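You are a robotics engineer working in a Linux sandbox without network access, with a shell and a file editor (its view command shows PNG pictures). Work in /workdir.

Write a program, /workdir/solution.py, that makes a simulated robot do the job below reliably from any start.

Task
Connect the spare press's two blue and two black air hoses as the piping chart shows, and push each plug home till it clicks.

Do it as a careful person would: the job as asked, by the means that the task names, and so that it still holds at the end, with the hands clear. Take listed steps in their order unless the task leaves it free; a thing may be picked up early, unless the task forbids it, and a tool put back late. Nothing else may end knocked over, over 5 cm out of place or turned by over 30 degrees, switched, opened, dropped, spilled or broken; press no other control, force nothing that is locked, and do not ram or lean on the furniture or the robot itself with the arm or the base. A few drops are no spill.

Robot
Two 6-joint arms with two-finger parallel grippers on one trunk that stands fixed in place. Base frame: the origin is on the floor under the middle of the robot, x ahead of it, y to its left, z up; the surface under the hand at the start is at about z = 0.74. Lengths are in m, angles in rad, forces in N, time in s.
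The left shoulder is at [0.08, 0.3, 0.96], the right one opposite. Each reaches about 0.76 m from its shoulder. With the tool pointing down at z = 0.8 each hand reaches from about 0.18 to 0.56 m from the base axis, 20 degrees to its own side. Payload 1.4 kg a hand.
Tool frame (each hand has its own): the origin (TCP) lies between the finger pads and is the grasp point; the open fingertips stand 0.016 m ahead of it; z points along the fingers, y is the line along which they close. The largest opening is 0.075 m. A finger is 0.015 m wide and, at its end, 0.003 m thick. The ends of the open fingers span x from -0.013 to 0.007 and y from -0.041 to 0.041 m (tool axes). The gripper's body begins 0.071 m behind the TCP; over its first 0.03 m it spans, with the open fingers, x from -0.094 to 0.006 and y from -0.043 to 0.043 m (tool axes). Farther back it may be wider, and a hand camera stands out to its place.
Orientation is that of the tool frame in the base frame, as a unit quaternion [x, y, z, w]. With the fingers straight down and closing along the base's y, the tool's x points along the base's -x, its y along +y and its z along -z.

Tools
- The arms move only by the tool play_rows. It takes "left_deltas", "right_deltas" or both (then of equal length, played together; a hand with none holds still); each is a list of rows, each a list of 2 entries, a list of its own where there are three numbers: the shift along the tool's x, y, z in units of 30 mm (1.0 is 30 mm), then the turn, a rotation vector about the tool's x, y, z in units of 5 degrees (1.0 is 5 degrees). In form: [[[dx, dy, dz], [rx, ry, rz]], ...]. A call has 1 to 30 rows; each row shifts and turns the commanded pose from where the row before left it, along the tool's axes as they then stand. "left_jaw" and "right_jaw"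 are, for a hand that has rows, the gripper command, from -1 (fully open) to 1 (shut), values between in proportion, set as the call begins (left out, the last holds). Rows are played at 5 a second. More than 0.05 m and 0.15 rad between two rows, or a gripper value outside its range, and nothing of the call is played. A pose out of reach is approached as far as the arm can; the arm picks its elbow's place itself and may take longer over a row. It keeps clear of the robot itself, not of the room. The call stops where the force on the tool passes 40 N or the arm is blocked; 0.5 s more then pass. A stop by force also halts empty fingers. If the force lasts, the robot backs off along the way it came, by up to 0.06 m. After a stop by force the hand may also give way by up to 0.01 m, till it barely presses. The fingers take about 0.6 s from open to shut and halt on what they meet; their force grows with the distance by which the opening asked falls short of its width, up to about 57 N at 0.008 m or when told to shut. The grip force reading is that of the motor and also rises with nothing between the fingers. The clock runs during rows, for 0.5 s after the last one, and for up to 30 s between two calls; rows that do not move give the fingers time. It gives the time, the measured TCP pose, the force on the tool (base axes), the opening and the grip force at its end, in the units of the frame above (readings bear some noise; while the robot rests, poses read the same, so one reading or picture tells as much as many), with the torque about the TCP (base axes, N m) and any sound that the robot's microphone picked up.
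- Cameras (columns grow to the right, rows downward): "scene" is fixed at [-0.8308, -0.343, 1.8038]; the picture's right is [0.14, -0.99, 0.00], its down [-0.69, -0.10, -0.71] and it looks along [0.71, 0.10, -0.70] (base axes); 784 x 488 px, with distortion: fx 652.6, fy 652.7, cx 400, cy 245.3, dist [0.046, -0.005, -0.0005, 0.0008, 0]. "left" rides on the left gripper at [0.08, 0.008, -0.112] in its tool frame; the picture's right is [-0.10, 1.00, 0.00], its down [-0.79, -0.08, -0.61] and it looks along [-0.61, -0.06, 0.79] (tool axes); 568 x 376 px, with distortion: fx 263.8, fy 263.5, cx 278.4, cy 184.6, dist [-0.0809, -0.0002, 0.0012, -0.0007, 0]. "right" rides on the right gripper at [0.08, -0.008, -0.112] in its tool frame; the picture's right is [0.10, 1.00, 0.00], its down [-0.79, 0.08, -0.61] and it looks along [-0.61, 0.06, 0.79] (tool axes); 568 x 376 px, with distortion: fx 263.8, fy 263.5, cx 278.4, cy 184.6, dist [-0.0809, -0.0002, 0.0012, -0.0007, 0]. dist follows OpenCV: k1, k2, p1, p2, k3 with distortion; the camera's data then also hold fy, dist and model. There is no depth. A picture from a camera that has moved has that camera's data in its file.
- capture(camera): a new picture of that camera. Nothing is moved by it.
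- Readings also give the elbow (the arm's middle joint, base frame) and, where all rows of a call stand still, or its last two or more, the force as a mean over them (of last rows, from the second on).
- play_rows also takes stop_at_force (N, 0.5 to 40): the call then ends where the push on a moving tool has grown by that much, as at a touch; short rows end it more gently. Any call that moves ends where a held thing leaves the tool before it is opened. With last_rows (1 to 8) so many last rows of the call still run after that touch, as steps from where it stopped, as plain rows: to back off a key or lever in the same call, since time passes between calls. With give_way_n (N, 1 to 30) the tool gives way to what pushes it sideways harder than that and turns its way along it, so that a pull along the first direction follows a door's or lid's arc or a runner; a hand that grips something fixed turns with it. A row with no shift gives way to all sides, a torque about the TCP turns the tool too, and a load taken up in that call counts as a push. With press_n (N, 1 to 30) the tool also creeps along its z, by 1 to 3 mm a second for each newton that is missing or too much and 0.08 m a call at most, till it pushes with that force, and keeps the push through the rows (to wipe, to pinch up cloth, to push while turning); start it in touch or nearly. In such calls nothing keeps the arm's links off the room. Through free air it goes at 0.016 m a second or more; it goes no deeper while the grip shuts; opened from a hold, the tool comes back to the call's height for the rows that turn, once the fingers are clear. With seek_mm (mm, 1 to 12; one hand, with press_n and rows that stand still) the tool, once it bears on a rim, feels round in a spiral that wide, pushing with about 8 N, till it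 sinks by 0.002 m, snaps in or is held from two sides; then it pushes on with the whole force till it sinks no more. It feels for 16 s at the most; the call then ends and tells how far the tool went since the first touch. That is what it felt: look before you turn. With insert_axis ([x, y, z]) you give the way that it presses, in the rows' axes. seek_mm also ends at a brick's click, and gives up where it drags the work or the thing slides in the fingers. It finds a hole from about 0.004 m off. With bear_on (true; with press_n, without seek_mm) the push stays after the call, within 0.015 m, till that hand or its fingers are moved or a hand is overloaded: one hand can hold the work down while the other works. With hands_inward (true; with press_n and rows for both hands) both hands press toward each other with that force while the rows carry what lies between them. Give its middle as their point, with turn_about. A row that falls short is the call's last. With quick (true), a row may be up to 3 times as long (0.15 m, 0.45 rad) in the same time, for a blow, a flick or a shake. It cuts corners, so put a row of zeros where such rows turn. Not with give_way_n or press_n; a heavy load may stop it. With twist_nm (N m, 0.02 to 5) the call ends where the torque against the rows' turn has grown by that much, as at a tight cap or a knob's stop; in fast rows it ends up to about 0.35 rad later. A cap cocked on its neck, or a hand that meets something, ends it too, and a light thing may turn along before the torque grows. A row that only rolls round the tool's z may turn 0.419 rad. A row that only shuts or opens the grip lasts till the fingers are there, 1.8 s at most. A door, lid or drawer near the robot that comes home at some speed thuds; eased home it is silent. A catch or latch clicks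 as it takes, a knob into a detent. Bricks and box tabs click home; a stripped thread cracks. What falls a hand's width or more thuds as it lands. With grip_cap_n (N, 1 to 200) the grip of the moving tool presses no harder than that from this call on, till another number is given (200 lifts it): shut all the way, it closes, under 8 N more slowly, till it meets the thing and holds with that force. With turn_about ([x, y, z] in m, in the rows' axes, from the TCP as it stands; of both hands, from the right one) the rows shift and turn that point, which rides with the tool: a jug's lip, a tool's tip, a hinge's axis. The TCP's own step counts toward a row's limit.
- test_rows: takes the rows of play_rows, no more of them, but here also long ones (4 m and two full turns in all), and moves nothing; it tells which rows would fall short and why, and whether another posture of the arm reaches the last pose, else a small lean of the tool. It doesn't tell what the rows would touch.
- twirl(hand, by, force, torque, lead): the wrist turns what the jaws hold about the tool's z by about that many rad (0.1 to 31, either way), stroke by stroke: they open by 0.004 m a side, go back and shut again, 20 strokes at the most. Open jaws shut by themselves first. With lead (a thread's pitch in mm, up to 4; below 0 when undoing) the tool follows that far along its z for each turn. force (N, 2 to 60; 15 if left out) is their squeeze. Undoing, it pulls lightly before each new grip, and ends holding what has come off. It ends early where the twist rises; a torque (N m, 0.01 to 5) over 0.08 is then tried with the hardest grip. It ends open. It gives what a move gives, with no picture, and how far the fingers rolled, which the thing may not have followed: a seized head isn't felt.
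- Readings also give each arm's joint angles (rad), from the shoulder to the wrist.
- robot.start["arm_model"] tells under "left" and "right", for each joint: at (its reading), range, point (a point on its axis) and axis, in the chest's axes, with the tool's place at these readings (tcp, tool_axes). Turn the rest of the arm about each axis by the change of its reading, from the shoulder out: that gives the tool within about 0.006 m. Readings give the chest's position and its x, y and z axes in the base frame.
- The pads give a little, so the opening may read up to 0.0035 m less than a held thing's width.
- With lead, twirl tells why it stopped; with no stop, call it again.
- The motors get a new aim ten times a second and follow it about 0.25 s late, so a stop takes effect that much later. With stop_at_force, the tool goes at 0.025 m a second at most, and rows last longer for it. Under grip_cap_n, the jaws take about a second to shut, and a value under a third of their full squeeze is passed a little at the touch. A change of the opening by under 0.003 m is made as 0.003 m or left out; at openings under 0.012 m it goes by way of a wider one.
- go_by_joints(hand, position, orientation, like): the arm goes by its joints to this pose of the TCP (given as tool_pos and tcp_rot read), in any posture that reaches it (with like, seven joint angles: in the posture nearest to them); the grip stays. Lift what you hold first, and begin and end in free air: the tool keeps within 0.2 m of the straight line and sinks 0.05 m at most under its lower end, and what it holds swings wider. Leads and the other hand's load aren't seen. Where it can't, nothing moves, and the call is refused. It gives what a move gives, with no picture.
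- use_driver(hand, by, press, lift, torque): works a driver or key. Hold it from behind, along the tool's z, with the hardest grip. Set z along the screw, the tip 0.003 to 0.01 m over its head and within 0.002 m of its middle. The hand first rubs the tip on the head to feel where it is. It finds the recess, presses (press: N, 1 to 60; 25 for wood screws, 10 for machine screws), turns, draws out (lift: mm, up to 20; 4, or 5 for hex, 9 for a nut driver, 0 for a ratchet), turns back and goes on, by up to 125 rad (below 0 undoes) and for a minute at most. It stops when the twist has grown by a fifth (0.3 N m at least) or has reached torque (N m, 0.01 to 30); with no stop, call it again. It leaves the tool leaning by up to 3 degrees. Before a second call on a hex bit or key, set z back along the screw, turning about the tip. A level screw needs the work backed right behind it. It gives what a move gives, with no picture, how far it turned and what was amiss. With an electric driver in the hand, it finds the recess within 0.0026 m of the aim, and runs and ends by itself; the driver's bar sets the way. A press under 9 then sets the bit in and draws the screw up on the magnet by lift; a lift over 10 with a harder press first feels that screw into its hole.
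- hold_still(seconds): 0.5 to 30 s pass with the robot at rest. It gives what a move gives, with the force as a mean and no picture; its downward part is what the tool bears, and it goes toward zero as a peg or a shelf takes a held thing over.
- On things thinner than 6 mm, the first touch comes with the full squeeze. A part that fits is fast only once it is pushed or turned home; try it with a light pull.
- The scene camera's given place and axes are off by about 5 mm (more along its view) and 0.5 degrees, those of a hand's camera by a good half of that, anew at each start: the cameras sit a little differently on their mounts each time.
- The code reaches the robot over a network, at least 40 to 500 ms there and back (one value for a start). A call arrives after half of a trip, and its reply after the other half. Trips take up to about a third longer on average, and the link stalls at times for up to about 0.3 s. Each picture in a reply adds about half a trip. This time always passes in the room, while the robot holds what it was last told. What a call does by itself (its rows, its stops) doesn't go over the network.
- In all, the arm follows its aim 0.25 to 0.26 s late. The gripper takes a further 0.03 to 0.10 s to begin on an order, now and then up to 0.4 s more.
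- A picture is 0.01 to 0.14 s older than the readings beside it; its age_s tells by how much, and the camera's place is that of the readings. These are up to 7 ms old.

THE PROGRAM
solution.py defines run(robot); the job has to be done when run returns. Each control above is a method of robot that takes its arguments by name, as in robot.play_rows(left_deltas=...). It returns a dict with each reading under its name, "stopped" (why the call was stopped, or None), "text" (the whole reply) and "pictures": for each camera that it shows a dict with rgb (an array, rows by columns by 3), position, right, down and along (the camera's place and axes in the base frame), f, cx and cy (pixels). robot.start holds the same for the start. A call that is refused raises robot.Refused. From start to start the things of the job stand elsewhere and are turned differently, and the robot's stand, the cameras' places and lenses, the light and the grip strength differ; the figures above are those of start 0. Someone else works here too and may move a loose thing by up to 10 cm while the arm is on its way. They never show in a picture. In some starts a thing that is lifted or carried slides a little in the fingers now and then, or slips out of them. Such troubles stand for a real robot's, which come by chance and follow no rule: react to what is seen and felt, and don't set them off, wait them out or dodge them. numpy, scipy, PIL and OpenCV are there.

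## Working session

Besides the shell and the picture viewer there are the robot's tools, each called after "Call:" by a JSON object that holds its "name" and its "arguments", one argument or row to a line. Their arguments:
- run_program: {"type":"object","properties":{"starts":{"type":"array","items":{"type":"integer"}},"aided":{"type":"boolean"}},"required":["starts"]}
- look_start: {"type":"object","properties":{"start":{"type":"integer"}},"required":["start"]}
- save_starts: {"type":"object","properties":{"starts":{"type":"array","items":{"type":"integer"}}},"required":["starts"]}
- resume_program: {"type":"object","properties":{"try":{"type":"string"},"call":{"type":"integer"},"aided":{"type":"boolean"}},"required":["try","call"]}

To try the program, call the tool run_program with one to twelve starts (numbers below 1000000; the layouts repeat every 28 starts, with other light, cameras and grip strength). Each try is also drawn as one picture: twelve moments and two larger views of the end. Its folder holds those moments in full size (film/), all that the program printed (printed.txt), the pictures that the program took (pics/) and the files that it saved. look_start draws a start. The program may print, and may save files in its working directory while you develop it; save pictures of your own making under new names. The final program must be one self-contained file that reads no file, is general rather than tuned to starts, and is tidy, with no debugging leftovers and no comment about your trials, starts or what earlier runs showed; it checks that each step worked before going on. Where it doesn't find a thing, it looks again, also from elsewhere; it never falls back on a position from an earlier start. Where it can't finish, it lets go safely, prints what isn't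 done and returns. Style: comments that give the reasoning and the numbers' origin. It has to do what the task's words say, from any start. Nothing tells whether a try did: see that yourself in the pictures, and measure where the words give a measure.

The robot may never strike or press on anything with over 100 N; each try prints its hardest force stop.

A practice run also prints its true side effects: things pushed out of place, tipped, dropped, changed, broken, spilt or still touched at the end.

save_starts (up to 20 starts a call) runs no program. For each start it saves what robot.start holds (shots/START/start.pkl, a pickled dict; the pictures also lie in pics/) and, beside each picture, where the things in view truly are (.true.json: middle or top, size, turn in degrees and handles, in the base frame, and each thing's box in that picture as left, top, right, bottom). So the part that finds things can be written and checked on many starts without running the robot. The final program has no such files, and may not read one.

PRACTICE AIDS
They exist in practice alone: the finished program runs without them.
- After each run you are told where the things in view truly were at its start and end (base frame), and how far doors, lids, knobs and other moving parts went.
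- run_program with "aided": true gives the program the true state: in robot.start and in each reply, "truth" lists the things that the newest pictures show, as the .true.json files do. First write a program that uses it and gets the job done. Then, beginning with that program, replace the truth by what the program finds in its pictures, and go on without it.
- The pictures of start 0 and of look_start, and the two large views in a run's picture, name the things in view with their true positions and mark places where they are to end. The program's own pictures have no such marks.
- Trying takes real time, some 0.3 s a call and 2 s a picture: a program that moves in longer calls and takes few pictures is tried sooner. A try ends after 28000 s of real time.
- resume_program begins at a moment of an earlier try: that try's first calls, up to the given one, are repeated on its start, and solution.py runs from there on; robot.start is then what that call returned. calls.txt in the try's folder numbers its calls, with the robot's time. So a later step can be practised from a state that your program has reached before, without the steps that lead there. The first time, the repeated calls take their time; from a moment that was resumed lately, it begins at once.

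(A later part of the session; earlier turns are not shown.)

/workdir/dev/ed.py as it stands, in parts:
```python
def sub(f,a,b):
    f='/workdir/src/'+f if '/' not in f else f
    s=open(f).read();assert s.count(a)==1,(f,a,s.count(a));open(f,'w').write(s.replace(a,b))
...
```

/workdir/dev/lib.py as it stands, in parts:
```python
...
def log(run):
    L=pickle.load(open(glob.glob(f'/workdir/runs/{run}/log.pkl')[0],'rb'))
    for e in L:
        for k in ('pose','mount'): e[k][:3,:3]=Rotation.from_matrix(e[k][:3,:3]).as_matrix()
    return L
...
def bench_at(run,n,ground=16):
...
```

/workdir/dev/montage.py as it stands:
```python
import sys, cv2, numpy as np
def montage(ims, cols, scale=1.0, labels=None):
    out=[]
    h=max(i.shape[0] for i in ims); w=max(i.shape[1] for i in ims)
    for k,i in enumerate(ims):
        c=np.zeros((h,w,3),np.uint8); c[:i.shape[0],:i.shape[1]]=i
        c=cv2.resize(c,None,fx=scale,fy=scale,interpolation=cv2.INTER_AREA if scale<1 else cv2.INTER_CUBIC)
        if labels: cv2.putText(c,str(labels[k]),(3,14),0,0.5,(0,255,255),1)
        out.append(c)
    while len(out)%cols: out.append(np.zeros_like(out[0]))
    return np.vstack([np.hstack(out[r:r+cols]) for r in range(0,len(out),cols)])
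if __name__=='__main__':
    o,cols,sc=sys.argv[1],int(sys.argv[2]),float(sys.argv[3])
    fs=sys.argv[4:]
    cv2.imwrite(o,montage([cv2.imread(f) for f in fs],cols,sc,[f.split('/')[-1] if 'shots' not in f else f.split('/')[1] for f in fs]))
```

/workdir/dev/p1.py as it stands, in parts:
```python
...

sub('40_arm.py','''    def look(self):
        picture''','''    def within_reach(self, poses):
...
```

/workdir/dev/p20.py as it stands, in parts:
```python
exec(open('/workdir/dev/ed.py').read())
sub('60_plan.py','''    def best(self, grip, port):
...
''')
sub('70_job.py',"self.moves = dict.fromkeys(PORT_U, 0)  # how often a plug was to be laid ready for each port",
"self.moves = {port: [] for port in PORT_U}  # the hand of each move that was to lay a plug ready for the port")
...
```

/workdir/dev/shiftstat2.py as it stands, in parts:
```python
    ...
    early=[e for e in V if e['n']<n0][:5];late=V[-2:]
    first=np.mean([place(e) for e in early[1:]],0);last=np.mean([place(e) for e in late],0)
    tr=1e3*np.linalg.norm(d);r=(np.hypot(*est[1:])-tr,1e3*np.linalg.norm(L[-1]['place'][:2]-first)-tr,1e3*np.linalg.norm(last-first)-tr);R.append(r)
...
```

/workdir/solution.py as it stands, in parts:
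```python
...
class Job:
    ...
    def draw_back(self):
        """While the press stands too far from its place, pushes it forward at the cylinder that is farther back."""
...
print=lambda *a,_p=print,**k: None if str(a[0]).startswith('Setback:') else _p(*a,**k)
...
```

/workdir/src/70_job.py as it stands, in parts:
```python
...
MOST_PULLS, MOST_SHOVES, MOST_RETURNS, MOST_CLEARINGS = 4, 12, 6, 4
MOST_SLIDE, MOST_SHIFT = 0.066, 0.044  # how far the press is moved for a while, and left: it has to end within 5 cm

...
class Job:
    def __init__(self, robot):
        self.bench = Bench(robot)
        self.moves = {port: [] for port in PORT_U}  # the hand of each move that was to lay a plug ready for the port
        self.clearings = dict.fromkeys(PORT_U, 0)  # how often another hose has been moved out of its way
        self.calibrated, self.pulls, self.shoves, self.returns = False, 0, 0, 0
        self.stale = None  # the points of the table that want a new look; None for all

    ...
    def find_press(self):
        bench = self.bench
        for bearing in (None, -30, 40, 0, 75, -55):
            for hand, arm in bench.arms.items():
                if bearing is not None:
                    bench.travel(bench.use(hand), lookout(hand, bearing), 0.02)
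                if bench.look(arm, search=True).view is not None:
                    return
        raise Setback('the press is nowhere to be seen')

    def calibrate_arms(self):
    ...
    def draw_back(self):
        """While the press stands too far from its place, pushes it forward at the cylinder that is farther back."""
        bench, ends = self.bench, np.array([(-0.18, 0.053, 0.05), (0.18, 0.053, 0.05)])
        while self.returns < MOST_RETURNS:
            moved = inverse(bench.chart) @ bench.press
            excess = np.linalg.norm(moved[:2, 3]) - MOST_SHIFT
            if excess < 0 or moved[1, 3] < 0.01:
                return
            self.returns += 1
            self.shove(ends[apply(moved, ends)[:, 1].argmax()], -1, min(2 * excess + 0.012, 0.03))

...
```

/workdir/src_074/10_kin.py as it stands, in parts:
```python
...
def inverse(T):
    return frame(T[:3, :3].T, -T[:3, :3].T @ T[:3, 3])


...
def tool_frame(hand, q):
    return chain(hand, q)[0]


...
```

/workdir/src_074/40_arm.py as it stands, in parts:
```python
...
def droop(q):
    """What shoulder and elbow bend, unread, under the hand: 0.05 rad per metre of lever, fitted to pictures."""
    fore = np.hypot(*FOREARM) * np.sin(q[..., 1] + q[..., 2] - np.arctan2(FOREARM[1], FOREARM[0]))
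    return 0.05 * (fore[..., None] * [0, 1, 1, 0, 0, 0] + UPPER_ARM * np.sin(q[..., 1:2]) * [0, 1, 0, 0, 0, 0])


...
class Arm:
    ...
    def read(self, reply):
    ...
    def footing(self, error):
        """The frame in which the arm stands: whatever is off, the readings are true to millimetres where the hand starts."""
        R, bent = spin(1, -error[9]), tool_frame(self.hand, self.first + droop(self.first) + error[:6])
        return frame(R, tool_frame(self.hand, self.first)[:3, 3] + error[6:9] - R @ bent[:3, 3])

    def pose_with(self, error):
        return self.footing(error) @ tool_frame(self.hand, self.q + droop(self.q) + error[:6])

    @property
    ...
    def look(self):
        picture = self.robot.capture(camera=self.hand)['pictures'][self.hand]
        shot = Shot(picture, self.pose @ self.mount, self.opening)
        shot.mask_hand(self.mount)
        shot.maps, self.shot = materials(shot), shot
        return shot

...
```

```bash
cd /workdir && cp -r src src_075 && python3 - <<'EOF'
exec(open('/workdir/dev/ed.py').read())
sub('40_arm.py','''    def pose_with(self, error):
        return self.footing(error) @ tool_frame(self.hand, self.q + droop(self.q) + error[:6])
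''','''    def pose_with(self, error, q=None):
        q = self.q if q is None else q
        return self.footing(error) @ tool_frame(self.hand, q + droop(q) + error[:6])
''')
sub('70_job.py','''        self.stale = None  # the points''','''        self.first_looks = []  # arm, joint angles and camera frame relative to the press, before anything was touched
        self.stale = None  # the points''')
sub('70_job.py','''                    bench.look(arm, search=True)
        bench.chart = bench.press
''','''                    if bench.look(arm, search=True).view is not None:
                        self.first_looks.append((arm, arm.q, arm.shot.view))
        bench.chart = bench.press
''')
sub('70_job.py','''(0.18, 0.053, 0.05)])
        while''','''(0.18, 0.053, 0.05)])
        if self.first_looks:  # with what has since been learnt of the arms, these tell its place better
            frames = [arm.pose_with(arm.error, q) @ arm.mount @ inverse(view) for arm, q, view in self.first_looks]
            bench.chart[:2, 3] = np.median(frames, axis=0)[:2, 3]
        while''')
sub('70_job.py',"0.066, 0.044","0.066, 0.045")
EOF
sed -i 's/first=np.mean(\[place(e) for e in early\[1:\]\],0)/first=np.median([place(e) for e in early[1:]],0)/' dev/shiftstat2.py; python3 dev/shiftstat2.py | tail -1; cat src/10_kin.py src/20_cam.py
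```

```text
[-0.669   2.5543  1.7329] [2.3216 2.3712 2.5358] [-4.6958 -1.4095 -2.7788]
"""Connects the spare press's four air hoses as the piping chart shows.

The arms are soft and their readings are off by degrees, so all fine work goes by the hand cameras: the press's
edges tell where it stands and what the joints are off by, and a plug's outline tells how it sits in the fingers.
Hose by hose, a plug is taken from the table (and first laid ready, if the hand could not seat it from there),
lined up with its port, and pushed till it is heard to snap in. Where the hand would not fit between the press
and the robot's platform, the press is slid back a little, and it ends within 5 cm of its place.
"""
import itertools

import cv2
import numpy as np
from scipy import ndimage
from scipy.spatial.transform import Rotation

DEG = np.pi / 180
MM = 1e-3
TABLE = 0.74
UP = np.array([0.0, 0.0, 1.0])
PLATFORM = np.array([(-0.08, -0.43, 0.8), (0.16, 0.43, 0.855)])  # the robot's own, seen in the pictures


# ---------------------------------------------------------------- frames

def unit(v):
    v = np.asarray(v, float)
    return v / np.maximum(np.linalg.norm(v, axis=-1, keepdims=True), 1e-12)


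def wrap(angle):
    return (angle + np.pi) % (2 * np.pi) - np.pi


def spin(axis, angle):
    """Rotation about x (0), y (1) or z (2); the angle may be an array."""
    c, s = np.cos(angle), np.sin(angle)
    i, j = (axis + 1) % 3, (axis + 2) % 3
    R = np.zeros(np.shape(angle) + (3, 3))
    R[..., axis, axis] = 1
    R[..., i, i], R[..., i, j], R[..., j, i], R[..., j, j] = c, -s, s, c
    return R


def frame(R, p):
    p = np.asarray(p, float)
    T = np.zeros(np.broadcast_shapes(np.shape(R)[:-2], p.shape[:-1]) + (4, 4))
    T[..., :3, :3], T[..., :3, 3], T[..., 3, 3] = R, p, 1
    return T


def inverse(T):
    return frame(T[:3, :3].T, -T[:3, :3].T @ T[:3, 3])


def apply(T, X):
    return np.asarray(X, float) @ T[:3, :3].T + T[:3, 3]


def twist(x):
    """The frame for six numbers: a rotation vector and a shift."""
    R = Rotation.from_rotvec(np.array(x[..., :3]).reshape(-1, 3)).as_matrix()
    return frame(R.reshape(x.shape[:-1] + (3, 3)), x[..., 3:])


def untwist(T):
    return np.r_[Rotation.from_matrix(T[:3, :3]).as_rotvec(), T[:3, 3]]


def shifted(T, d):
    return frame(T[..., :3, :3], T[..., :3, 3] + d)


def between(A, B, share):
    return A @ twist(share * untwist(inverse(A) @ B))


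def heading_of(v):
    return np.arctan2(v[..., 1], v[..., 0])


def level(heading):
    return np.stack([np.cos(heading), np.sin(heading), np.zeros_like(heading)], -1)


FINGERS_DOWN = np.diag([-1.0, 1.0, -1.0])


def attitude(heading, pitch, roll=0.0):
    """Tool axes: the camera looks along the heading, and pitch leans the fingertips that way."""
    return spin(2, heading) @ spin(0, roll) @ spin(1, -np.asarray(pitch)) @ FINGERS_DOWN


# ---------------------------------------------------------------- the arms' geometry
# Link lengths and joint ranges are those of robot.start["arm_model"]. Its third joint never
# moves, and the signs are changed so that both arms share one set of formulas.

SIDE = {'left': 1, 'right': -1}
SHOULDER, UPPER_ARM, FOREARM, WRIST_DROP = 0.02, 0.264, (0.245, 0.06), 0.074
WRIST_TO_TCP = np.array([0.044, 0.0, 0.1663])
JOINT_LOW = np.array([-2.58, -1.536, 0.55, -1.536, -1.536, -2.06])  # elbow: short of stretched
JOINT_HIGH = np.array([2.58, 2.06, 3.054, 1.536, 1.536, 2.06])


def arm_base(hand):
    return np.array([0.06, 0.3 * SIDE[hand], 0.96])


def chain(hand, q):
    """The tool's frame, and each joint's axis and a point on it; q may be an array of postures."""
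    q = np.moveaxis(q, -1, 0)
    R, p = spin(2, q[0]), arm_base(hand)
    axes, points = [R[..., 2]], [p]
    for angle, link in ((q[1], (SHOULDER, 0, 0)), (q[2] - np.pi / 2, (0, 0, UPPER_ARM)),
                        (q[3] - np.pi / 2, (FOREARM[0], 0, FOREARM[1]))):
        p = p + R @ link
        R = R @ spin(1, angle)
        axes.append(R[..., 1])
        points.append(p)
    p = p - R[..., 2] * WRIST_DROP
    for axis, angle in ((0, q[4]), (2, q[5])):
        R = R @ spin(axis, angle)
        axes.append(R[..., axis])
        points.append(p)
    R = R @ FINGERS_DOWN
    return frame(R, p + R @ WRIST_TO_TCP), axes, points


def tool_frame(hand, q):
    return chain(hand, q)[0]


def jacobian(hand, q, point=(0, 0, 0)):
    """How a point of the tool moves with each joint (3 x 6)."""
    T, axes, points = chain(hand, q)
    return np.cross(axes, apply(T, point) - points).T


def joints_for(hand, T):
    """Elbow-up joint angles for one tool frame or an array of them; NaN where out of reach."""
    R = T[..., :3, :3]
    wrist = T[..., :3, 3] - R @ WRIST_TO_TCP - arm_base(hand)
    swing = heading_of(wrist)
    M = spin(2, -swing) @ R @ FINGERS_DOWN
    lean = np.arctan2(M[..., 0, 2], M[..., 2, 2])
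    out = np.hypot(wrist[..., 0], wrist[..., 1]) - SHOULDER + WRIST_DROP * np.sin(lean)
    up = wrist[..., 2] + WRIST_DROP * np.cos(lean)
    fore = np.hypot(*FOREARM)
    cosine = (out ** 2 + up ** 2 - UPPER_ARM ** 2 - fore ** 2) / (2 * UPPER_ARM * fore)
    bend = np.arccos(np.where(np.abs(cosine) <= 1, cosine, np.nan))
    shoulder = np.arctan2(out, up) - np.arctan2(fore * np.sin(bend), UPPER_ARM + fore * np.cos(bend))
    elbow = bend + np.arctan2(FOREARM[1], FOREARM[0])
    return np.stack([swing, shoulder, elbow, lean - shoulder - elbow + np.pi,
                     -np.arcsin(M[..., 1, 2].clip(-1, 1)), np.arctan2(M[..., 1, 0], M[..., 1, 1])], -1)


def joint_room(q):
    """How far the tightest joint is from its end; negative where out of reach."""
    return np.nan_to_num(np.minimum(q - JOINT_LOW, JOINT_HIGH - q), nan=-1.0).min(-1)


def polar(hand, T):
    """A tool frame as bearing and distance from the shoulder, height, heading less bearing, pitch and roll."""
    x, y, _ = T[:3, 3] - arm_base(hand)
    heading, roll, lean = Rotation.from_matrix(T[:3, :3] @ FINGERS_DOWN).as_euler('ZXY')
    return np.array([np.arctan2(y, x), np.hypot(x, y), T[2, 3], wrap(heading - np.arctan2(y, x)), -lean, roll])


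def from_polar(hand, x):
    bearing, distance, height, heading, pitch, roll = np.moveaxis(x, -1, 0)
    place = arm_base(hand) * [1, 1, 0] + distance[..., None] * level(bearing) + height[..., None] * UP
    return frame(attitude(bearing + heading, pitch, roll), place)


# ---------------------------------------------------------------- pictures

def rescale(a, low, high):
    return np.clip((a - low) / (high - low), 0, 1)


def blur(a, sigma):
    return cv2.GaussianBlur(a, (0, 0), sigma)


def sample(a, uv):
    """Values of a map at sub-pixel places."""
    return ndimage.map_coordinates(a, [uv[..., 1], uv[..., 0]], order=1, mode='nearest')


def camera_frame(picture):
    axes = np.array([picture['right'], picture['down'], picture['along']]).T
    return frame(Rotation.from_matrix(axes).as_matrix(), picture['position'])


# A finger in tool axes (mm), measured in hand pictures: z, its thickness there, and the x of
# its slanting edge. The edge next to the camera is straight.
FINGER = np.array([[16, 2.5, -7], [14, 2.8, -10.7], [0, 5.1, -22.1], [-15, 8.2, -31.3], [-28, 13.9, -39.9],
                   [-43, 20, -55], [-53, 25, -70], [-62, 27, -84]]) * MM
FINGER_BACK, FINGERTIP, FINGER_RIM = 6.5 * MM, 16 * MM, 0.9 * MM


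class Shot:
    """A picture from a hand, with the best known frame of its camera."""

    def __init__(self, picture, pose, opening):
        self.rgb = picture['rgb'].astype(np.float32)
        self.size = np.array(self.rgb.shape[1::-1])
        self.focal = np.array([picture['f'], picture.get('fy', picture['f'])])
        self.centre = np.array([picture['cx'], picture['cy']])
        self.dist = np.array(picture.get('dist', np.zeros(5)), float)
        self.pose, self.opening = pose, opening
        self.view = None  # the camera's frame relative to the press, where the picture shows that
        self.free = np.ones(self.rgb.shape[:2], bool)
        self.maps = None  # what material each pixel shows

    def project(self, X, pose=None):
        """Pixels of the points X (..., n, 3); those behind the camera land far outside."""
        pose = self.pose if pose is None else pose
        c = (X - pose[..., None, :3, 3]) @ pose[..., :3, :3]
        depth = np.maximum(c[..., 2], 1e-3)
        x, y = c[..., 0] / depth, c[..., 1] / depth
        k1, k2, p1, p2, k3 = self.dist
        r2 = np.minimum(x * x + y * y, 3.0)  # the lens model folds over beyond this
        radial = 1 + r2 * (k1 + r2 * (k2 + r2 * k3))
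        xy = np.stack([x * radial + 2 * p1 * x * y + p2 * (r2 + 2 * x * x),
                       y * radial + 2 * p2 * x * y + p1 * (r2 + 2 * y * y)], -1)
        return np.where(x[..., None] ** 2 + y[..., None] ** 2 < 9, xy * self.focal + self.centre, -1e3)

    def shows(self, uv):
        """Whether pixels lie inside the picture and clear of the hand itself."""
        i = np.rint(uv).astype(int)
        inside = ((i >= 2) & (i < self.size - 2)).all(-1)
        i = np.clip(i, 0, self.size - 1)
        return inside & self.free[i[..., 1], i[..., 0]]

    def mask_hand(self, mount):
        """Marks the pixels that the fingers and the gripper's body cover."""
        half = self.opening / 2
        parts = [[(x, s * (half + t) * k + s * half * (1 - k), z) for z, t, far in FINGER[i:i + 2]
                  for x, k in ((FINGER_BACK, 0), (FINGER_BACK, 1), (far, 0))]
                 for s in (-1, 1) for i in range(len(FINGER) - 1)]
        wide = half + 29 * MM
        parts.append([(x, s * y, z) for s in (-1, 1) for x, y, z in
                      ((FINGER_BACK, wide, -0.06), (-0.05, wide, -0.07), (-0.012, 0.056, -0.074),
                       (-0.02, 0.058, -0.1), (-0.03, 0.04, -0.135))])
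        covered = np.zeros(self.free.shape, np.uint8)
        for part in parts:
            hull = cv2.convexHull(np.rint(self.project(np.array(part), mount)).astype(np.int32))
            cv2.fillConvexPoly(covered, hull, 1)
        self.free = cv2.dilate(covered, cv2.getStructuringElement(cv2.MORPH_ELLIPSE, (7, 7))) == 0


class Edges:
    """Points on a thing's edges, each with the edge's direction, its outer side and its kind."""

    def __init__(self):
        self.rows, self.kinds = [], []

    def line(self, a, b, outward, kind, count):
        a, b = np.array(a, float), np.array(b, float)
        for t in (np.arange(count) + 1) / (count + 1):
            self.rows.append([a + (b - a) * t, unit(b - a), outward])
            self.kinds.append(kind)

    def done(self):
        self.point, self.along, self.outward = np.array(self.rows, float).transpose(1, 0, 2)
        self.kind = np.array(self.kinds)
        return self


def find_edges(shot, pose, edges, use, maps, reach):
    """Looks across each edge, up to reach pixels, for the steepest fall of its kind's map."""
    X = edges.point[use]
    uv = shot.project(X, pose)
    normal = unit(shot.project(X + edges.along[use] * 1e-4, pose) - uv)[:, ::-1] * [1, -1]
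    normal *= np.sign(((shot.project(X + edges.outward[use] * 1e-4, pose) - uv) * normal).sum(1))[:, None]
    steps = np.arange(-reach - 1, reach + 1.01, 0.5)
    profile = np.zeros((len(X), len(steps)))
    for kind in set(edges.kind[use]):
        rows = edges.kind[use] == kind
        profile[rows] = sample(maps[kind], uv[rows, None] + normal[rows, None] * steps[:, None])
    fall, steps = profile[:, :-2] - profile[:, 2:], steps[1:-1]
    i, j = np.arange(len(X)), (fall * np.exp(-0.5 * (steps / reach) ** 2))[:, 1:-1].argmax(1) + 1
    before, peak, after = fall[i, j - 1], fall[i, j], fall[i, j + 1]
    offset = steps[j] + np.clip(0.25 * (before - after) / np.minimum(before + after - 2 * peak, -1e-6), -0.5, 0.5)
    return uv + normal * offset[:, None], normal, peak


def fit_edges(shot, pose, edges, usable, maps, reaches, expected, spread, pivot=np.eye(4)):
    """Moves the camera's frame till the edges lie on the picture's.

    expected and spread (6 x 6 covariance, of moves about the pivot frame) are what is known beforehand.
    Returns the frame, what the edges alone tell of it (inverse covariance), and which edges were
    looked for and were found.
    """
    def move(x):
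        return pivot @ twist(x) @ inverse(pivot)

    nudges, prior = move(np.vstack([np.zeros(6), 1e-5 * np.eye(6)])), np.linalg.inv(spread)
    for reach in reaches:
        use = usable(pose)
        found, normal, strength = find_edges(shot, pose, edges, use, maps, reach)
        for _ in range(3):
            miss = ((shot.project(edges.point[use], pose @ nudges) - found) * normal).sum(-1)
            J, miss = (miss[1:] - miss[0]).T / 1e-5, miss[0]
            # Neighbouring points err together, so each counts as good to 0.7 pixels only.
            weight = rescale(strength, 0.02, 0.06) / (1 + (3 * miss / reach) ** 2) / 0.7 ** 2
            info = J.T @ (J * weight[:, None])
            pull = J.T @ (weight * miss) + prior @ untwist(inverse(expected @ pivot) @ pose @ pivot)
            pose = pose @ move(-np.linalg.solve(info + prior, pull))
    hit = use.copy()
    hit[use] = (np.abs(miss) < 0.8) & (strength > 0.03)
    return pose, info, use, hit


def spread_of(angle, length):
    return np.diag(np.repeat([angle, length], 3) ** 2)


def finger_edges(opening):
    edges = Edges()
    for s in (-1, 1):
        inner = s * opening / 2
        for (z0, t0, far0), (z1, t1, far1) in zip(FINGER[1:5], FINGER[2:6]):
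            edges.line((FINGER_BACK, inner + s * t0, z0), (FINGER_BACK, inner + s * t1, z1), (0, s, 0), 'hand', 6)
            if z1 > -0.03:
                edges.line((far0, inner + s * FINGER_RIM, z0), (far1, inner + s * FINGER_RIM, z1), (0, -s, 0), 'hand', 6)
        edges.line((5.4 * MM, inner, FINGERTIP), (5.4 * MM, inner + s * FINGER[0, 1], FINGERTIP), (0, 0, 1), 'hand', 3)
    return edges.done()


def fit_mount(shot, given):
    """Where the camera truly sits on the hand, from the outline of the open fingers.

    Returns that frame and the share of the outline that was found.
    """
    bright = blur(shot.rgb[..., 1], 0.7)
    maps = {'hand': -bright / np.percentile(bright, 75)}
    edges = finger_edges(shot.opening)
    everything = np.ones(len(edges.point), bool)
    fits = [fit_edges(shot, shifted(given, d), edges, lambda pose: everything, maps, (10, 7, 4, 2, 1.5), given,
                      spread_of(0.3 * DEG, 3 * MM)) for d in np.vstack([np.zeros(3), 4 * MM * np.eye(3), -4 * MM * np.eye(3)])]
    mount, _, _, hit = max(fits, key=lambda fit: fit[3].sum())
    return mount, hit.mean()
```

```bash
cd /workdir && sed -n 40,200p src/30_press.py; cat src/35_plug.py
```

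```text
        # The block's bright bevel outshines the label's front edge right behind it.
        label(u - PORT_LABEL[0], u + PORT_LABEL[0], *PORT_LABEL[1:], 'white', 3, BEVEL)
        for kind, radius, angles in (('bore', BORE, range(0, 360, 45)), ('brass', RING, range(180, 361, 36))):
            for angle in angles:
                out = spin(1, -angle * DEG)[:, 0]
                point, along = mouth(port) + radius * out, np.cross(out, (0, 1, 0)) * MM
                edges.line(point - along, point + along, out, kind, 1)
    for s in (-1, 1):
        label(*sorted((s * NAME_LABEL[0], s * NAME_LABEL[1])), *NAME_LABEL[2:], 'blue', 7, (NAME_LABEL[2], BLOCK_TOP))
        edges.line((s * PLATE_U, -PLATE_V, PLATE_TOP), (s * PLATE_U, PLATE_V, PLATE_TOP), (s, 0, 0), 'plate', 12)
    edges.line((-PLATE_U, -PLATE_V, PLATE_TOP), (PLATE_U, -PLATE_V, PLATE_TOP), (0, -1, 0), 'plate', 48)
    return edges.done()


PRESS_EDGES = press_edges()


def press_maps(shot, sigma):
    """For each kind of edge a map that is higher on its inner side, whatever the exposure."""
    r, g, b = np.log(blur(shot.rgb, sigma) + 12).transpose(2, 0, 1)
    light = (r + g + b) / 3
    return {'white': light, 'bore': -0.7 * light, 'blue': 0.6 * (b - r), 'brass': r - b,
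            'plate': r - g + 0.3 * light}


def hidden_by(boxes, X, eye, margin):
    way = eye - X + 1e-9
    ends = (boxes[:, :, None] + np.array([-1, 1])[:, None, None] * margin - X) / way
    enter, leave = ends.min(1).max(-1), ends.max(1).min(-1)
    return ((leave > np.maximum(enter, 0)) & (enter < 1)).any(0)


def press_score(shot, maps, poses, across):
    """For each camera frame, how well the press's parts stand out from what lies beside them."""
    pick = np.flatnonzero(PRESS_EDGES.kind != 'bore')[::2]
    point, out = PRESS_EDGES.point[pick], PRESS_EDGES.outward[pick] * across
    kinds = list(maps)
    layer = np.tile([kinds.index(kind) for kind in PRESS_EDGES.kind[pick]], 2)
    stack = np.pad(np.where(shot.free, np.array(list(maps.values())), np.nan), ((0, 0), (1, 1), (1, 1)),
                   constant_values=np.nan)
    X, scores = np.vstack([point - out, point + out]).astype(np.float32), []
    for part in np.array_split(poses.astype(np.float32), len(poses) // 500 + 1):
        i = np.clip(shot.project(X, part) + 1.5, 0, shot.size + 1).astype(int)
        inner, outer = np.split(stack[layer, i[..., 1], i[..., 0]], 2, axis=1)
        scores.append(np.nansum(np.clip((inner - outer) / 0.2, -1, 1) - 0.25, axis=1))
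    return np.concatenate(scores)


def climb(shot, poses, keep):
    """Lets the best camera frames wander uphill side by side, and drops the poorer as they go."""
    rng = np.random.default_rng(0)
    for sigma, across, step, rounds in ((2.0, 6 * MM, 1.0, 5), (1.4, 4 * MM, 0.6, 5), (1.0, 2.5 * MM, 0.3, 5)):
        maps = press_maps(shot, sigma)
        poses = poses[np.argsort(-press_score(shot, maps, poses, across))[:keep]]
        for _ in range(rounds):
            # Turning about the press's part nearest the camera leaves the picture about in place.
            pivot = frame(np.eye(3), np.c_[poses[:, 0, 3].clip(-0.15, 0.15), np.tile((-0.04, 0.05), (len(poses), 1))])
            nudge = rng.normal(size=(16, len(poses), 6)) * np.repeat([1.5 * DEG, 3.5 * MM], 3) * step
            nudge[0] = 0
            tried = pivot @ twist(nudge) @ np.linalg.inv(pivot) @ poses
            scores = press_score(shot, maps, tried.reshape(-1, 4, 4), across).reshape(16, -1)
            poses = tried[scores.argmax(0), np.arange(len(poses))]
        keep = max(keep // 3, 3)
    return poses[np.argsort(-scores.max(0))[:3]]


def fit_press(shot, starts, expected, spread, plugged=(), least=20):
    """The camera's frame relative to the press and what the picture tells of it, or None."""
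    edges, maps = PRESS_EDGES, press_maps(shot, 0.7)
    on_port = np.isin(edges.kind, ('bore', 'brass'))
    covered = np.zeros(len(on_port), bool)
    for port in plugged:
        covered |= on_port & (np.abs(edges.point[:, 0] - PORT_U[port]) < 0.012)

    def usable(pose):
        to_eye = pose[:3, 3] - edges.point
        slant, far = unit(to_eye), np.linalg.norm(to_eye, axis=1) > 0.3
        hidden = (hidden_by(PRESS_BOXES, edges.point, pose[:3, 3], -MM)
                  | hidden_by(PLATFORM[None], apply(shot.pose @ inverse(pose), edges.point), shot.pose[:3, 3], 5 * MM))
        return (shot.shows(shot.project(edges.point, pose)) & ~hidden & ~covered
                & np.where(on_port, -slant[:, 1] > 0.4, slant[:, 2] > 0.25) & ~(far & (edges.kind == 'bore')))

    fits = [fit_edges(shot, pose, edges, usable, maps, (4, 3, 2, 1.5), expected, spread) for pose in starts]
    pose, info, use, hit = max(fits, key=lambda fit: fit[3].sum() - 0.4 * fit[2].sum())
    marks = edges.kind != 'plate'
    if (hit & marks).sum() < least or (hit & marks).sum() < 0.55 * (use & marks).sum() or hit.sum() < 0.6 * use.sum():
        return None
    return pose, info


def search_press(shot):
    """Camera frames, relative to the press, to begin a fit from when it may stand anywhere in view."""
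    x, y = np.meshgrid(np.arange(-0.1, 0.8, 0.012), np.arange(-0.8, 0.8, 0.012))
    places = np.c_[x.ravel(), y.ravel(), np.full(x.size, TABLE)]
    uv = shot.project(places)
    near = np.linalg.norm(places - shot.pose[:3, 3], axis=1) < 0.62
    places = places[near & ((uv > -40) & (uv < shot.size + 40)).all(1)]
    # Its ports face the robot, give or take 40 degrees.
    yaws = heading_of(places) - np.pi / 2 + np.arange(-40, 41, 5)[:, None] * DEG
    poses = np.linalg.inv(frame(spin(2, yaws), places).reshape(-1, 4, 4)) @ shot.pose
    return climb(shot, poses, 120) if len(poses) else []


# ---------------------------------------------------------------- plugs and hoses
# A plug's frame: x runs to its nose, z up, and the origin is the middle of its 40 mm.

TIP, COLLAR_END, PLUG_R, NOSE_R, HOSE_R = 0.02, -0.0077, 5.85 * MM, 2.2 * MM, 2.9 * MM  # from close pictures
CONE = (-0.022, 3.3 * MM), (-0.0165, PLUG_R)  # between the hose and the collar: place and radius of its ends
RIM = 0.012, 5 * MM  # the barrel's end, behind the nose
LYING_Z = TABLE + 0.007
HOSE_LENGTH, LEG = 0.38, 0.2  # between its plugs, and from a plug's middle to its bend
WAIST = 0.17  # so far behind a plug's middle, just short of the bend, the hose is still straight
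COLOURS = ('blue', 'black')
# How far off a guess at a plug's frame may be: in roll, tilt and heading, then along, across and in height.
LYING = np.array([1e-4, 5 * DEG, 8 * DEG, 5 * MM, 5 * MM, 0.5 * MM])
PINCHED = np.array([1e-4, 5 * DEG, 2 * DEG, 3 * MM, 1 * MM, 0.5 * MM])
UNSURE = np.array([1e-4, 8 * DEG, 1 * DEG, 5 * MM, 0.5 * MM, 5 * MM])


def materials(shot):
    """For each pixel, how much it looks like the table, blue, black or bare metal.

    Colours are taken relative to the grey gripper and in logarithms, which holds in shadows too. The
    table has green about 0.46 over red (less in its sheen), and a blue hose has blue 0.3 over green.
    """
    logs = np.log(blur(shot.rgb, 0.6) + 4)
    logs -= np.median(logs[cv2.erode((~shot.free).astype(np.uint8), np.ones((15, 15))) > 0], axis=0)
    r, g, b = logs.transpose(2, 0, 1)
    plain = cv2.erode(((g - r > 0.2) & (g - b > 0.03) & shot.free).astype(np.float32), np.ones((3, 3)))

    def on_table(a, usual):
        return (blur(a * plain, 8) + 1e-3 * usual) / (blur(plain, 8) + 1e-3)

    grey, bluish = 1 - rescale((g - r) / on_table(g - r, 0.46), 0.4, 0.8), rescale(b - g, -0.04, 0.16)
    light = g - on_table(g, 0.85)
    table, blue = (1 - grey) * (1 - bluish), (1 - grey) * bluish
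    black = (1 - rescale(light, -0.6, -0.2)) * np.maximum(grey, 0.5) * (1 - blue)
    # Another hose may lie beside a plug, but not far from open table.
    clear = np.maximum(table, 0.6 * np.maximum(blue, black) * rescale(blur(table, 8), 0.35, 0.55))
    return {'table': table, 'blue': blue, 'black': black, 'clear': clear,
            'metal': grey * rescale(light, -0.55, -0.1), 'metal edge': r - g,
            'blue edge': 0.5 * np.exp(light) * (np.exp(b - g) - np.exp(r - g)),
            'black edge': -0.6 * np.minimum(np.exp(light), 1.1)}


def patch(xs, ys):
    return np.array([(x, y, 0) for x in xs for y in ys]) * MM


# Where a plug's parts show in a cut through its axis (mm), and how much each counts.
PARTS = [('metal', patch((-2, 1.5, 5, 8), (-3.5, 0, 3.5)), 2.0),
         ('metal', patch((13, 16), (0,)), 0.5),
         ('colour', patch((-16, -13, -10), (-3.5, 0, 3.5)), 2.0),
         ('colour', patch((-21, -25, -29, -33), (0,)), 1.0),
         ('clear', patch((26, 31), (-2, 2)), 0.5)]
PARTS += [('clear', np.vstack([patch((-14, -7, 0, 7), (10 * s,)), patch((-25, -31, 17, 21), (7.5 * s,))]), 1.2)
          for s in (-1, 1)]


def plug_score(shot, colour, frames):
    """How much a plug at each frame is like the picture, from 0 to 1; a missing part spoils it."""
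    total, poses = 0, np.linalg.inv(frames) @ shot.pose
    # Seen at a slant, the skin of the thick parts shows beyond the cut.
    skin = unit(poses[:, None, :3, 3] * [0, 1, 1]) * 4 * MM
    for part, points, weight in PARTS:
        uv = shot.project(points + skin * (len(points) > 8), poses)
        values = np.where(shot.shows(uv), sample(shot.maps[colour if part == 'colour' else part], uv), 0.5)
        total = total + weight * np.log(0.05 + 0.95 * values.mean(1))
    return np.exp(total / sum(weight for _, _, weight in PARTS))


def spot_plugs(shot, places, ground, least=0.76):
    """The plugs that lie at any of the places (a grid), given what material shows at each."""
    metal = blur(ground['metal'], 1.2)
    likely = (metal > 0.35) & (blur(ground['table'], 5) > 0.35) & (metal >= cv2.dilate(metal, np.ones((3, 3))) - 0.1)
    moves = np.array([(0, 0, 4 * DEG * a, x * MM, y * MM, 0) for a, x, y in itertools.product((0, -1, 1), repeat=3)])
    found = []
    for colour in COLOURS:
        here = places[likely & (cv2.dilate(blur(ground[colour], 1.2), np.ones((13, 13))) > 0.4)]
        if not len(here):
            continue
        headings = np.arange(0, 360, 15)[:, None] * DEG
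        frames = frame(spin(2, headings), here - 3 * MM * level(headings)).reshape(-1, 4, 4)
        scores = plug_score(shot, colour, frames)
        while scores.max() > least - 0.1:
            best = frames[scores.argmax()]
            scores[(np.linalg.norm(frames[:, :3, 3] - best[:3, 3], axis=1) < 0.01) & (frames[:, :3, 0] @ best[:3, 0] > 0.3)] = 0
            for step in (2, 1, 1, 0.5):
                tried = best @ twist(moves * step)
                fits = plug_score(shot, colour, tried)
                best = tried[fits.argmax()]
            found.append((colour, best, fits.max()))
    kept = []
    for colour, place, score in sorted(found, key=lambda plug: -plug[2]):
        spine = patch((-14, -6, 2, 10), (0,))
        if score < least or any(np.linalg.norm(apply(place, spine)[:, None] - apply(other.pose, spine), axis=2).min() < 0.009
                                for other in kept):
            continue
        # A hose that passes something bright may score fairly, but has not a plug's outline.
        if score > 0.9 or fit_plug(shot, colour, shot.pose, place, LYING)[1] > 0.52:
            kept.append(Plug(shot, colour, place, score))
    return kept


def plug_edges(eye, colour):
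    """The outline of a plug as seen from the eye, and the line between its collar and its metal."""
    edges, top = Edges(), unit(eye * [0, 1, 1])
    side, x = np.cross(top, (1, 0, 0)), np.array([1.0, 0, 0])
    ahead = unit(np.cross(side, eye - TIP * x))
    ahead *= np.sign(ahead[0])
    nose = ahead @ ((TIP - NOSE_R - RIM[0]) * x - RIM[1] * top) + NOSE_R  # so much of it shows beyond the barrel

    def arc(centre, radius, middle, angles, outward, kind):
        for angle in angles:
            out = np.cos(angle) * middle + np.sin(angle) * side
            point, along = centre * x + radius * out, np.cross(out, np.cross(middle, side)) * MM
            edges.line(point - along, point + along, out if outward is None else outward, f'{kind} edge', 1)

    for s in (side, -side):
        for back, front, radius, kind, count in ((-0.028, -0.024, HOSE_R, colour, 2),
                                                 (CONE[1][0], COLLAR_END, PLUG_R, colour, 5),
                                                 (-0.005, 0.01, PLUG_R, 'metal', 5),
                                                 (TIP - 0.004, TIP, NOSE_R, 'metal', 3 * (nose > NOSE_R))):
            edges.line(back * x + radius * s, front * x + radius * s, s, f'{kind} edge', count)
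        (back, thin), (front, thick) = CONE
        turn = np.clip((thick - thin) / (front - back) * (eye[0] - front) / (eye @ top), -0.8, 0.8)
        out = turn * top + np.sqrt(1 - turn ** 2) * s
        edges.line(back * x + thin * out, front * x + thick * out, s, f'{colour} edge', 4)
    arc(COLLAR_END, PLUG_R, top, np.linspace(-0.8, 0.8, 7), x, colour)
    arc(*RIM, top, (-0.95, -0.7, 0.7, 0.95), x, 'metal')
    if nose > 0:
        arc(TIP - NOSE_R, NOSE_R, ahead, (-0.5, -0.17, 0.17, 0.5), None, 'metal')
    else:
        arc(*RIM, top, (-0.4, -0.13, 0.13, 0.4), x, 'metal')
    return edges.done()


def landmarks(shot, colour, pose):
    """How far beyond their expected places the collar's end and either flank of the cone show (pixels)."""
    edges = plug_edges(pose[:3, 3], colour)
    found, normal, _ = find_edges(shot, pose, edges, slice(None), shot.maps, 7)
    beyond = ((found - shot.project(edges.point, pose)) * normal).sum(1)
    x, y, _ = edges.point.T
    cone = (CONE[0][0] < x) & (x < CONE[1][0])
    return np.array([np.median(beyond[np.isclose(x, COLLAR_END)]), beyond[cone & (y > 0)].mean(), beyond[cone & (y < 0)].mean()])


def fit_plug(shot, colour, camera, guess, spread, reaches=(4, 3, 2, 1.5)):
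    """The plug's frame from its outline, and the share of the outline that was found."""
    pose = expected = inverse(guess) @ camera
    for reach in reaches:
        edges = plug_edges(pose[:3, 3], colour)
        pose, _, use, hit = fit_edges(shot, pose, edges, lambda pose: shot.shows(shot.project(edges.point, pose)),
                                      shot.maps, (reach,), expected, np.diag(np.square(spread)), inverse(expected))
    return camera @ inverse(pose), hit.sum() / max(use.sum(), 20)


class Plug:
    """A loose plug as last seen, with the best places for the fingers beside it."""

    back, side, slack = 0.0, 0, HOSE_LENGTH

    def __init__(self, shot, colour, pose, score):
        self.shot, self.colour, self.pose, self.score = shot, colour, pose, score
        offsets, self.faces, self.crowding = np.arange(8, 21), [], 0
        for s in (1, -1):
            uv = shot.project(apply(pose, patch(range(-18, 7, 3), s * offsets) - 3 * MM * UP))
            taken = np.where(shot.shows(uv), 1 - sample(shot.maps['table'], uv), 0.1).reshape(-1, len(offsets))
            taken = np.sort(taken, axis=0)[-4:].mean(0)
            # A fingertip needs 3 mm and some play; what lies between it and the plug would be pinched along.
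            costs = [taken[i:i + 6].mean() + 0.5 * taken[1:i + 1].max(initial=0) + 0.015 * (6 - i) for i in range(7)]
            self.faces.append(s * (offsets[np.argmin(costs)] + 1) * MM)
            self.crowding += min(costs)

    @property
    def place(self):
        return self.pose[:3, 3]

    @property
    def bend(self):
        """About where the middle of its hose lies."""
        return apply(self.pose, (-LEG, 0, 0))


class Stretch:
    """A piece of hose that is taken in place of its plug, which lies that far back along the path."""

    faces, score = (0.013, -0.013), 1

    def __init__(self, colour, pose, path=None, far=0.0, crowding=0.0):
        self.colour, self.pose, self.place, self.path, self.crowding = colour, pose, pose[:3, 3], path, crowding
        self.back = min(far + TIP, WAIST)  # behind the plug
        self.slack = HOSE_LENGTH - far  # to its other plug
        # At the waist: whether the other leg lies to its left (1) or to its right (-1).
        self.side = np.sign(apply(inverse(pose), path[28])[1]) if self.back > 0.7 * WAIST else 0
```

```bash
cd /workdir && cat src/*.py > solution.py && python3 -m py_compile solution.py && awk 'length>130' solution.py | wc -l && grep -n -i "truth\|open(\|pickle\|trial\|debug\|earlier run" solution.py; python3 - <<'EOF'
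exec(open('/workdir/dev/lib.py').read())
job,b=bench_at('075_start177',900,0);L=log('075_start177')
job.first_looks=[(b.arms[e['hand']],e['q'],e['view']) for e in L if e['view'] is not None][1:5]
job.shove=lambda *a:print('shove',a)
print(b.chart[:2,3]);job.returns=5;job.draw_back();print(b.chart[:2,3],b.place)
EOF
cp solution.py final_a.py
```

```text
0
[0.2407 0.4531]
shove (array([0.18 , 0.053, 0.05 ]), -1, 0.03)
[0.2361 0.4521] [ 0.2879  0.4886 -0.917 ]
```

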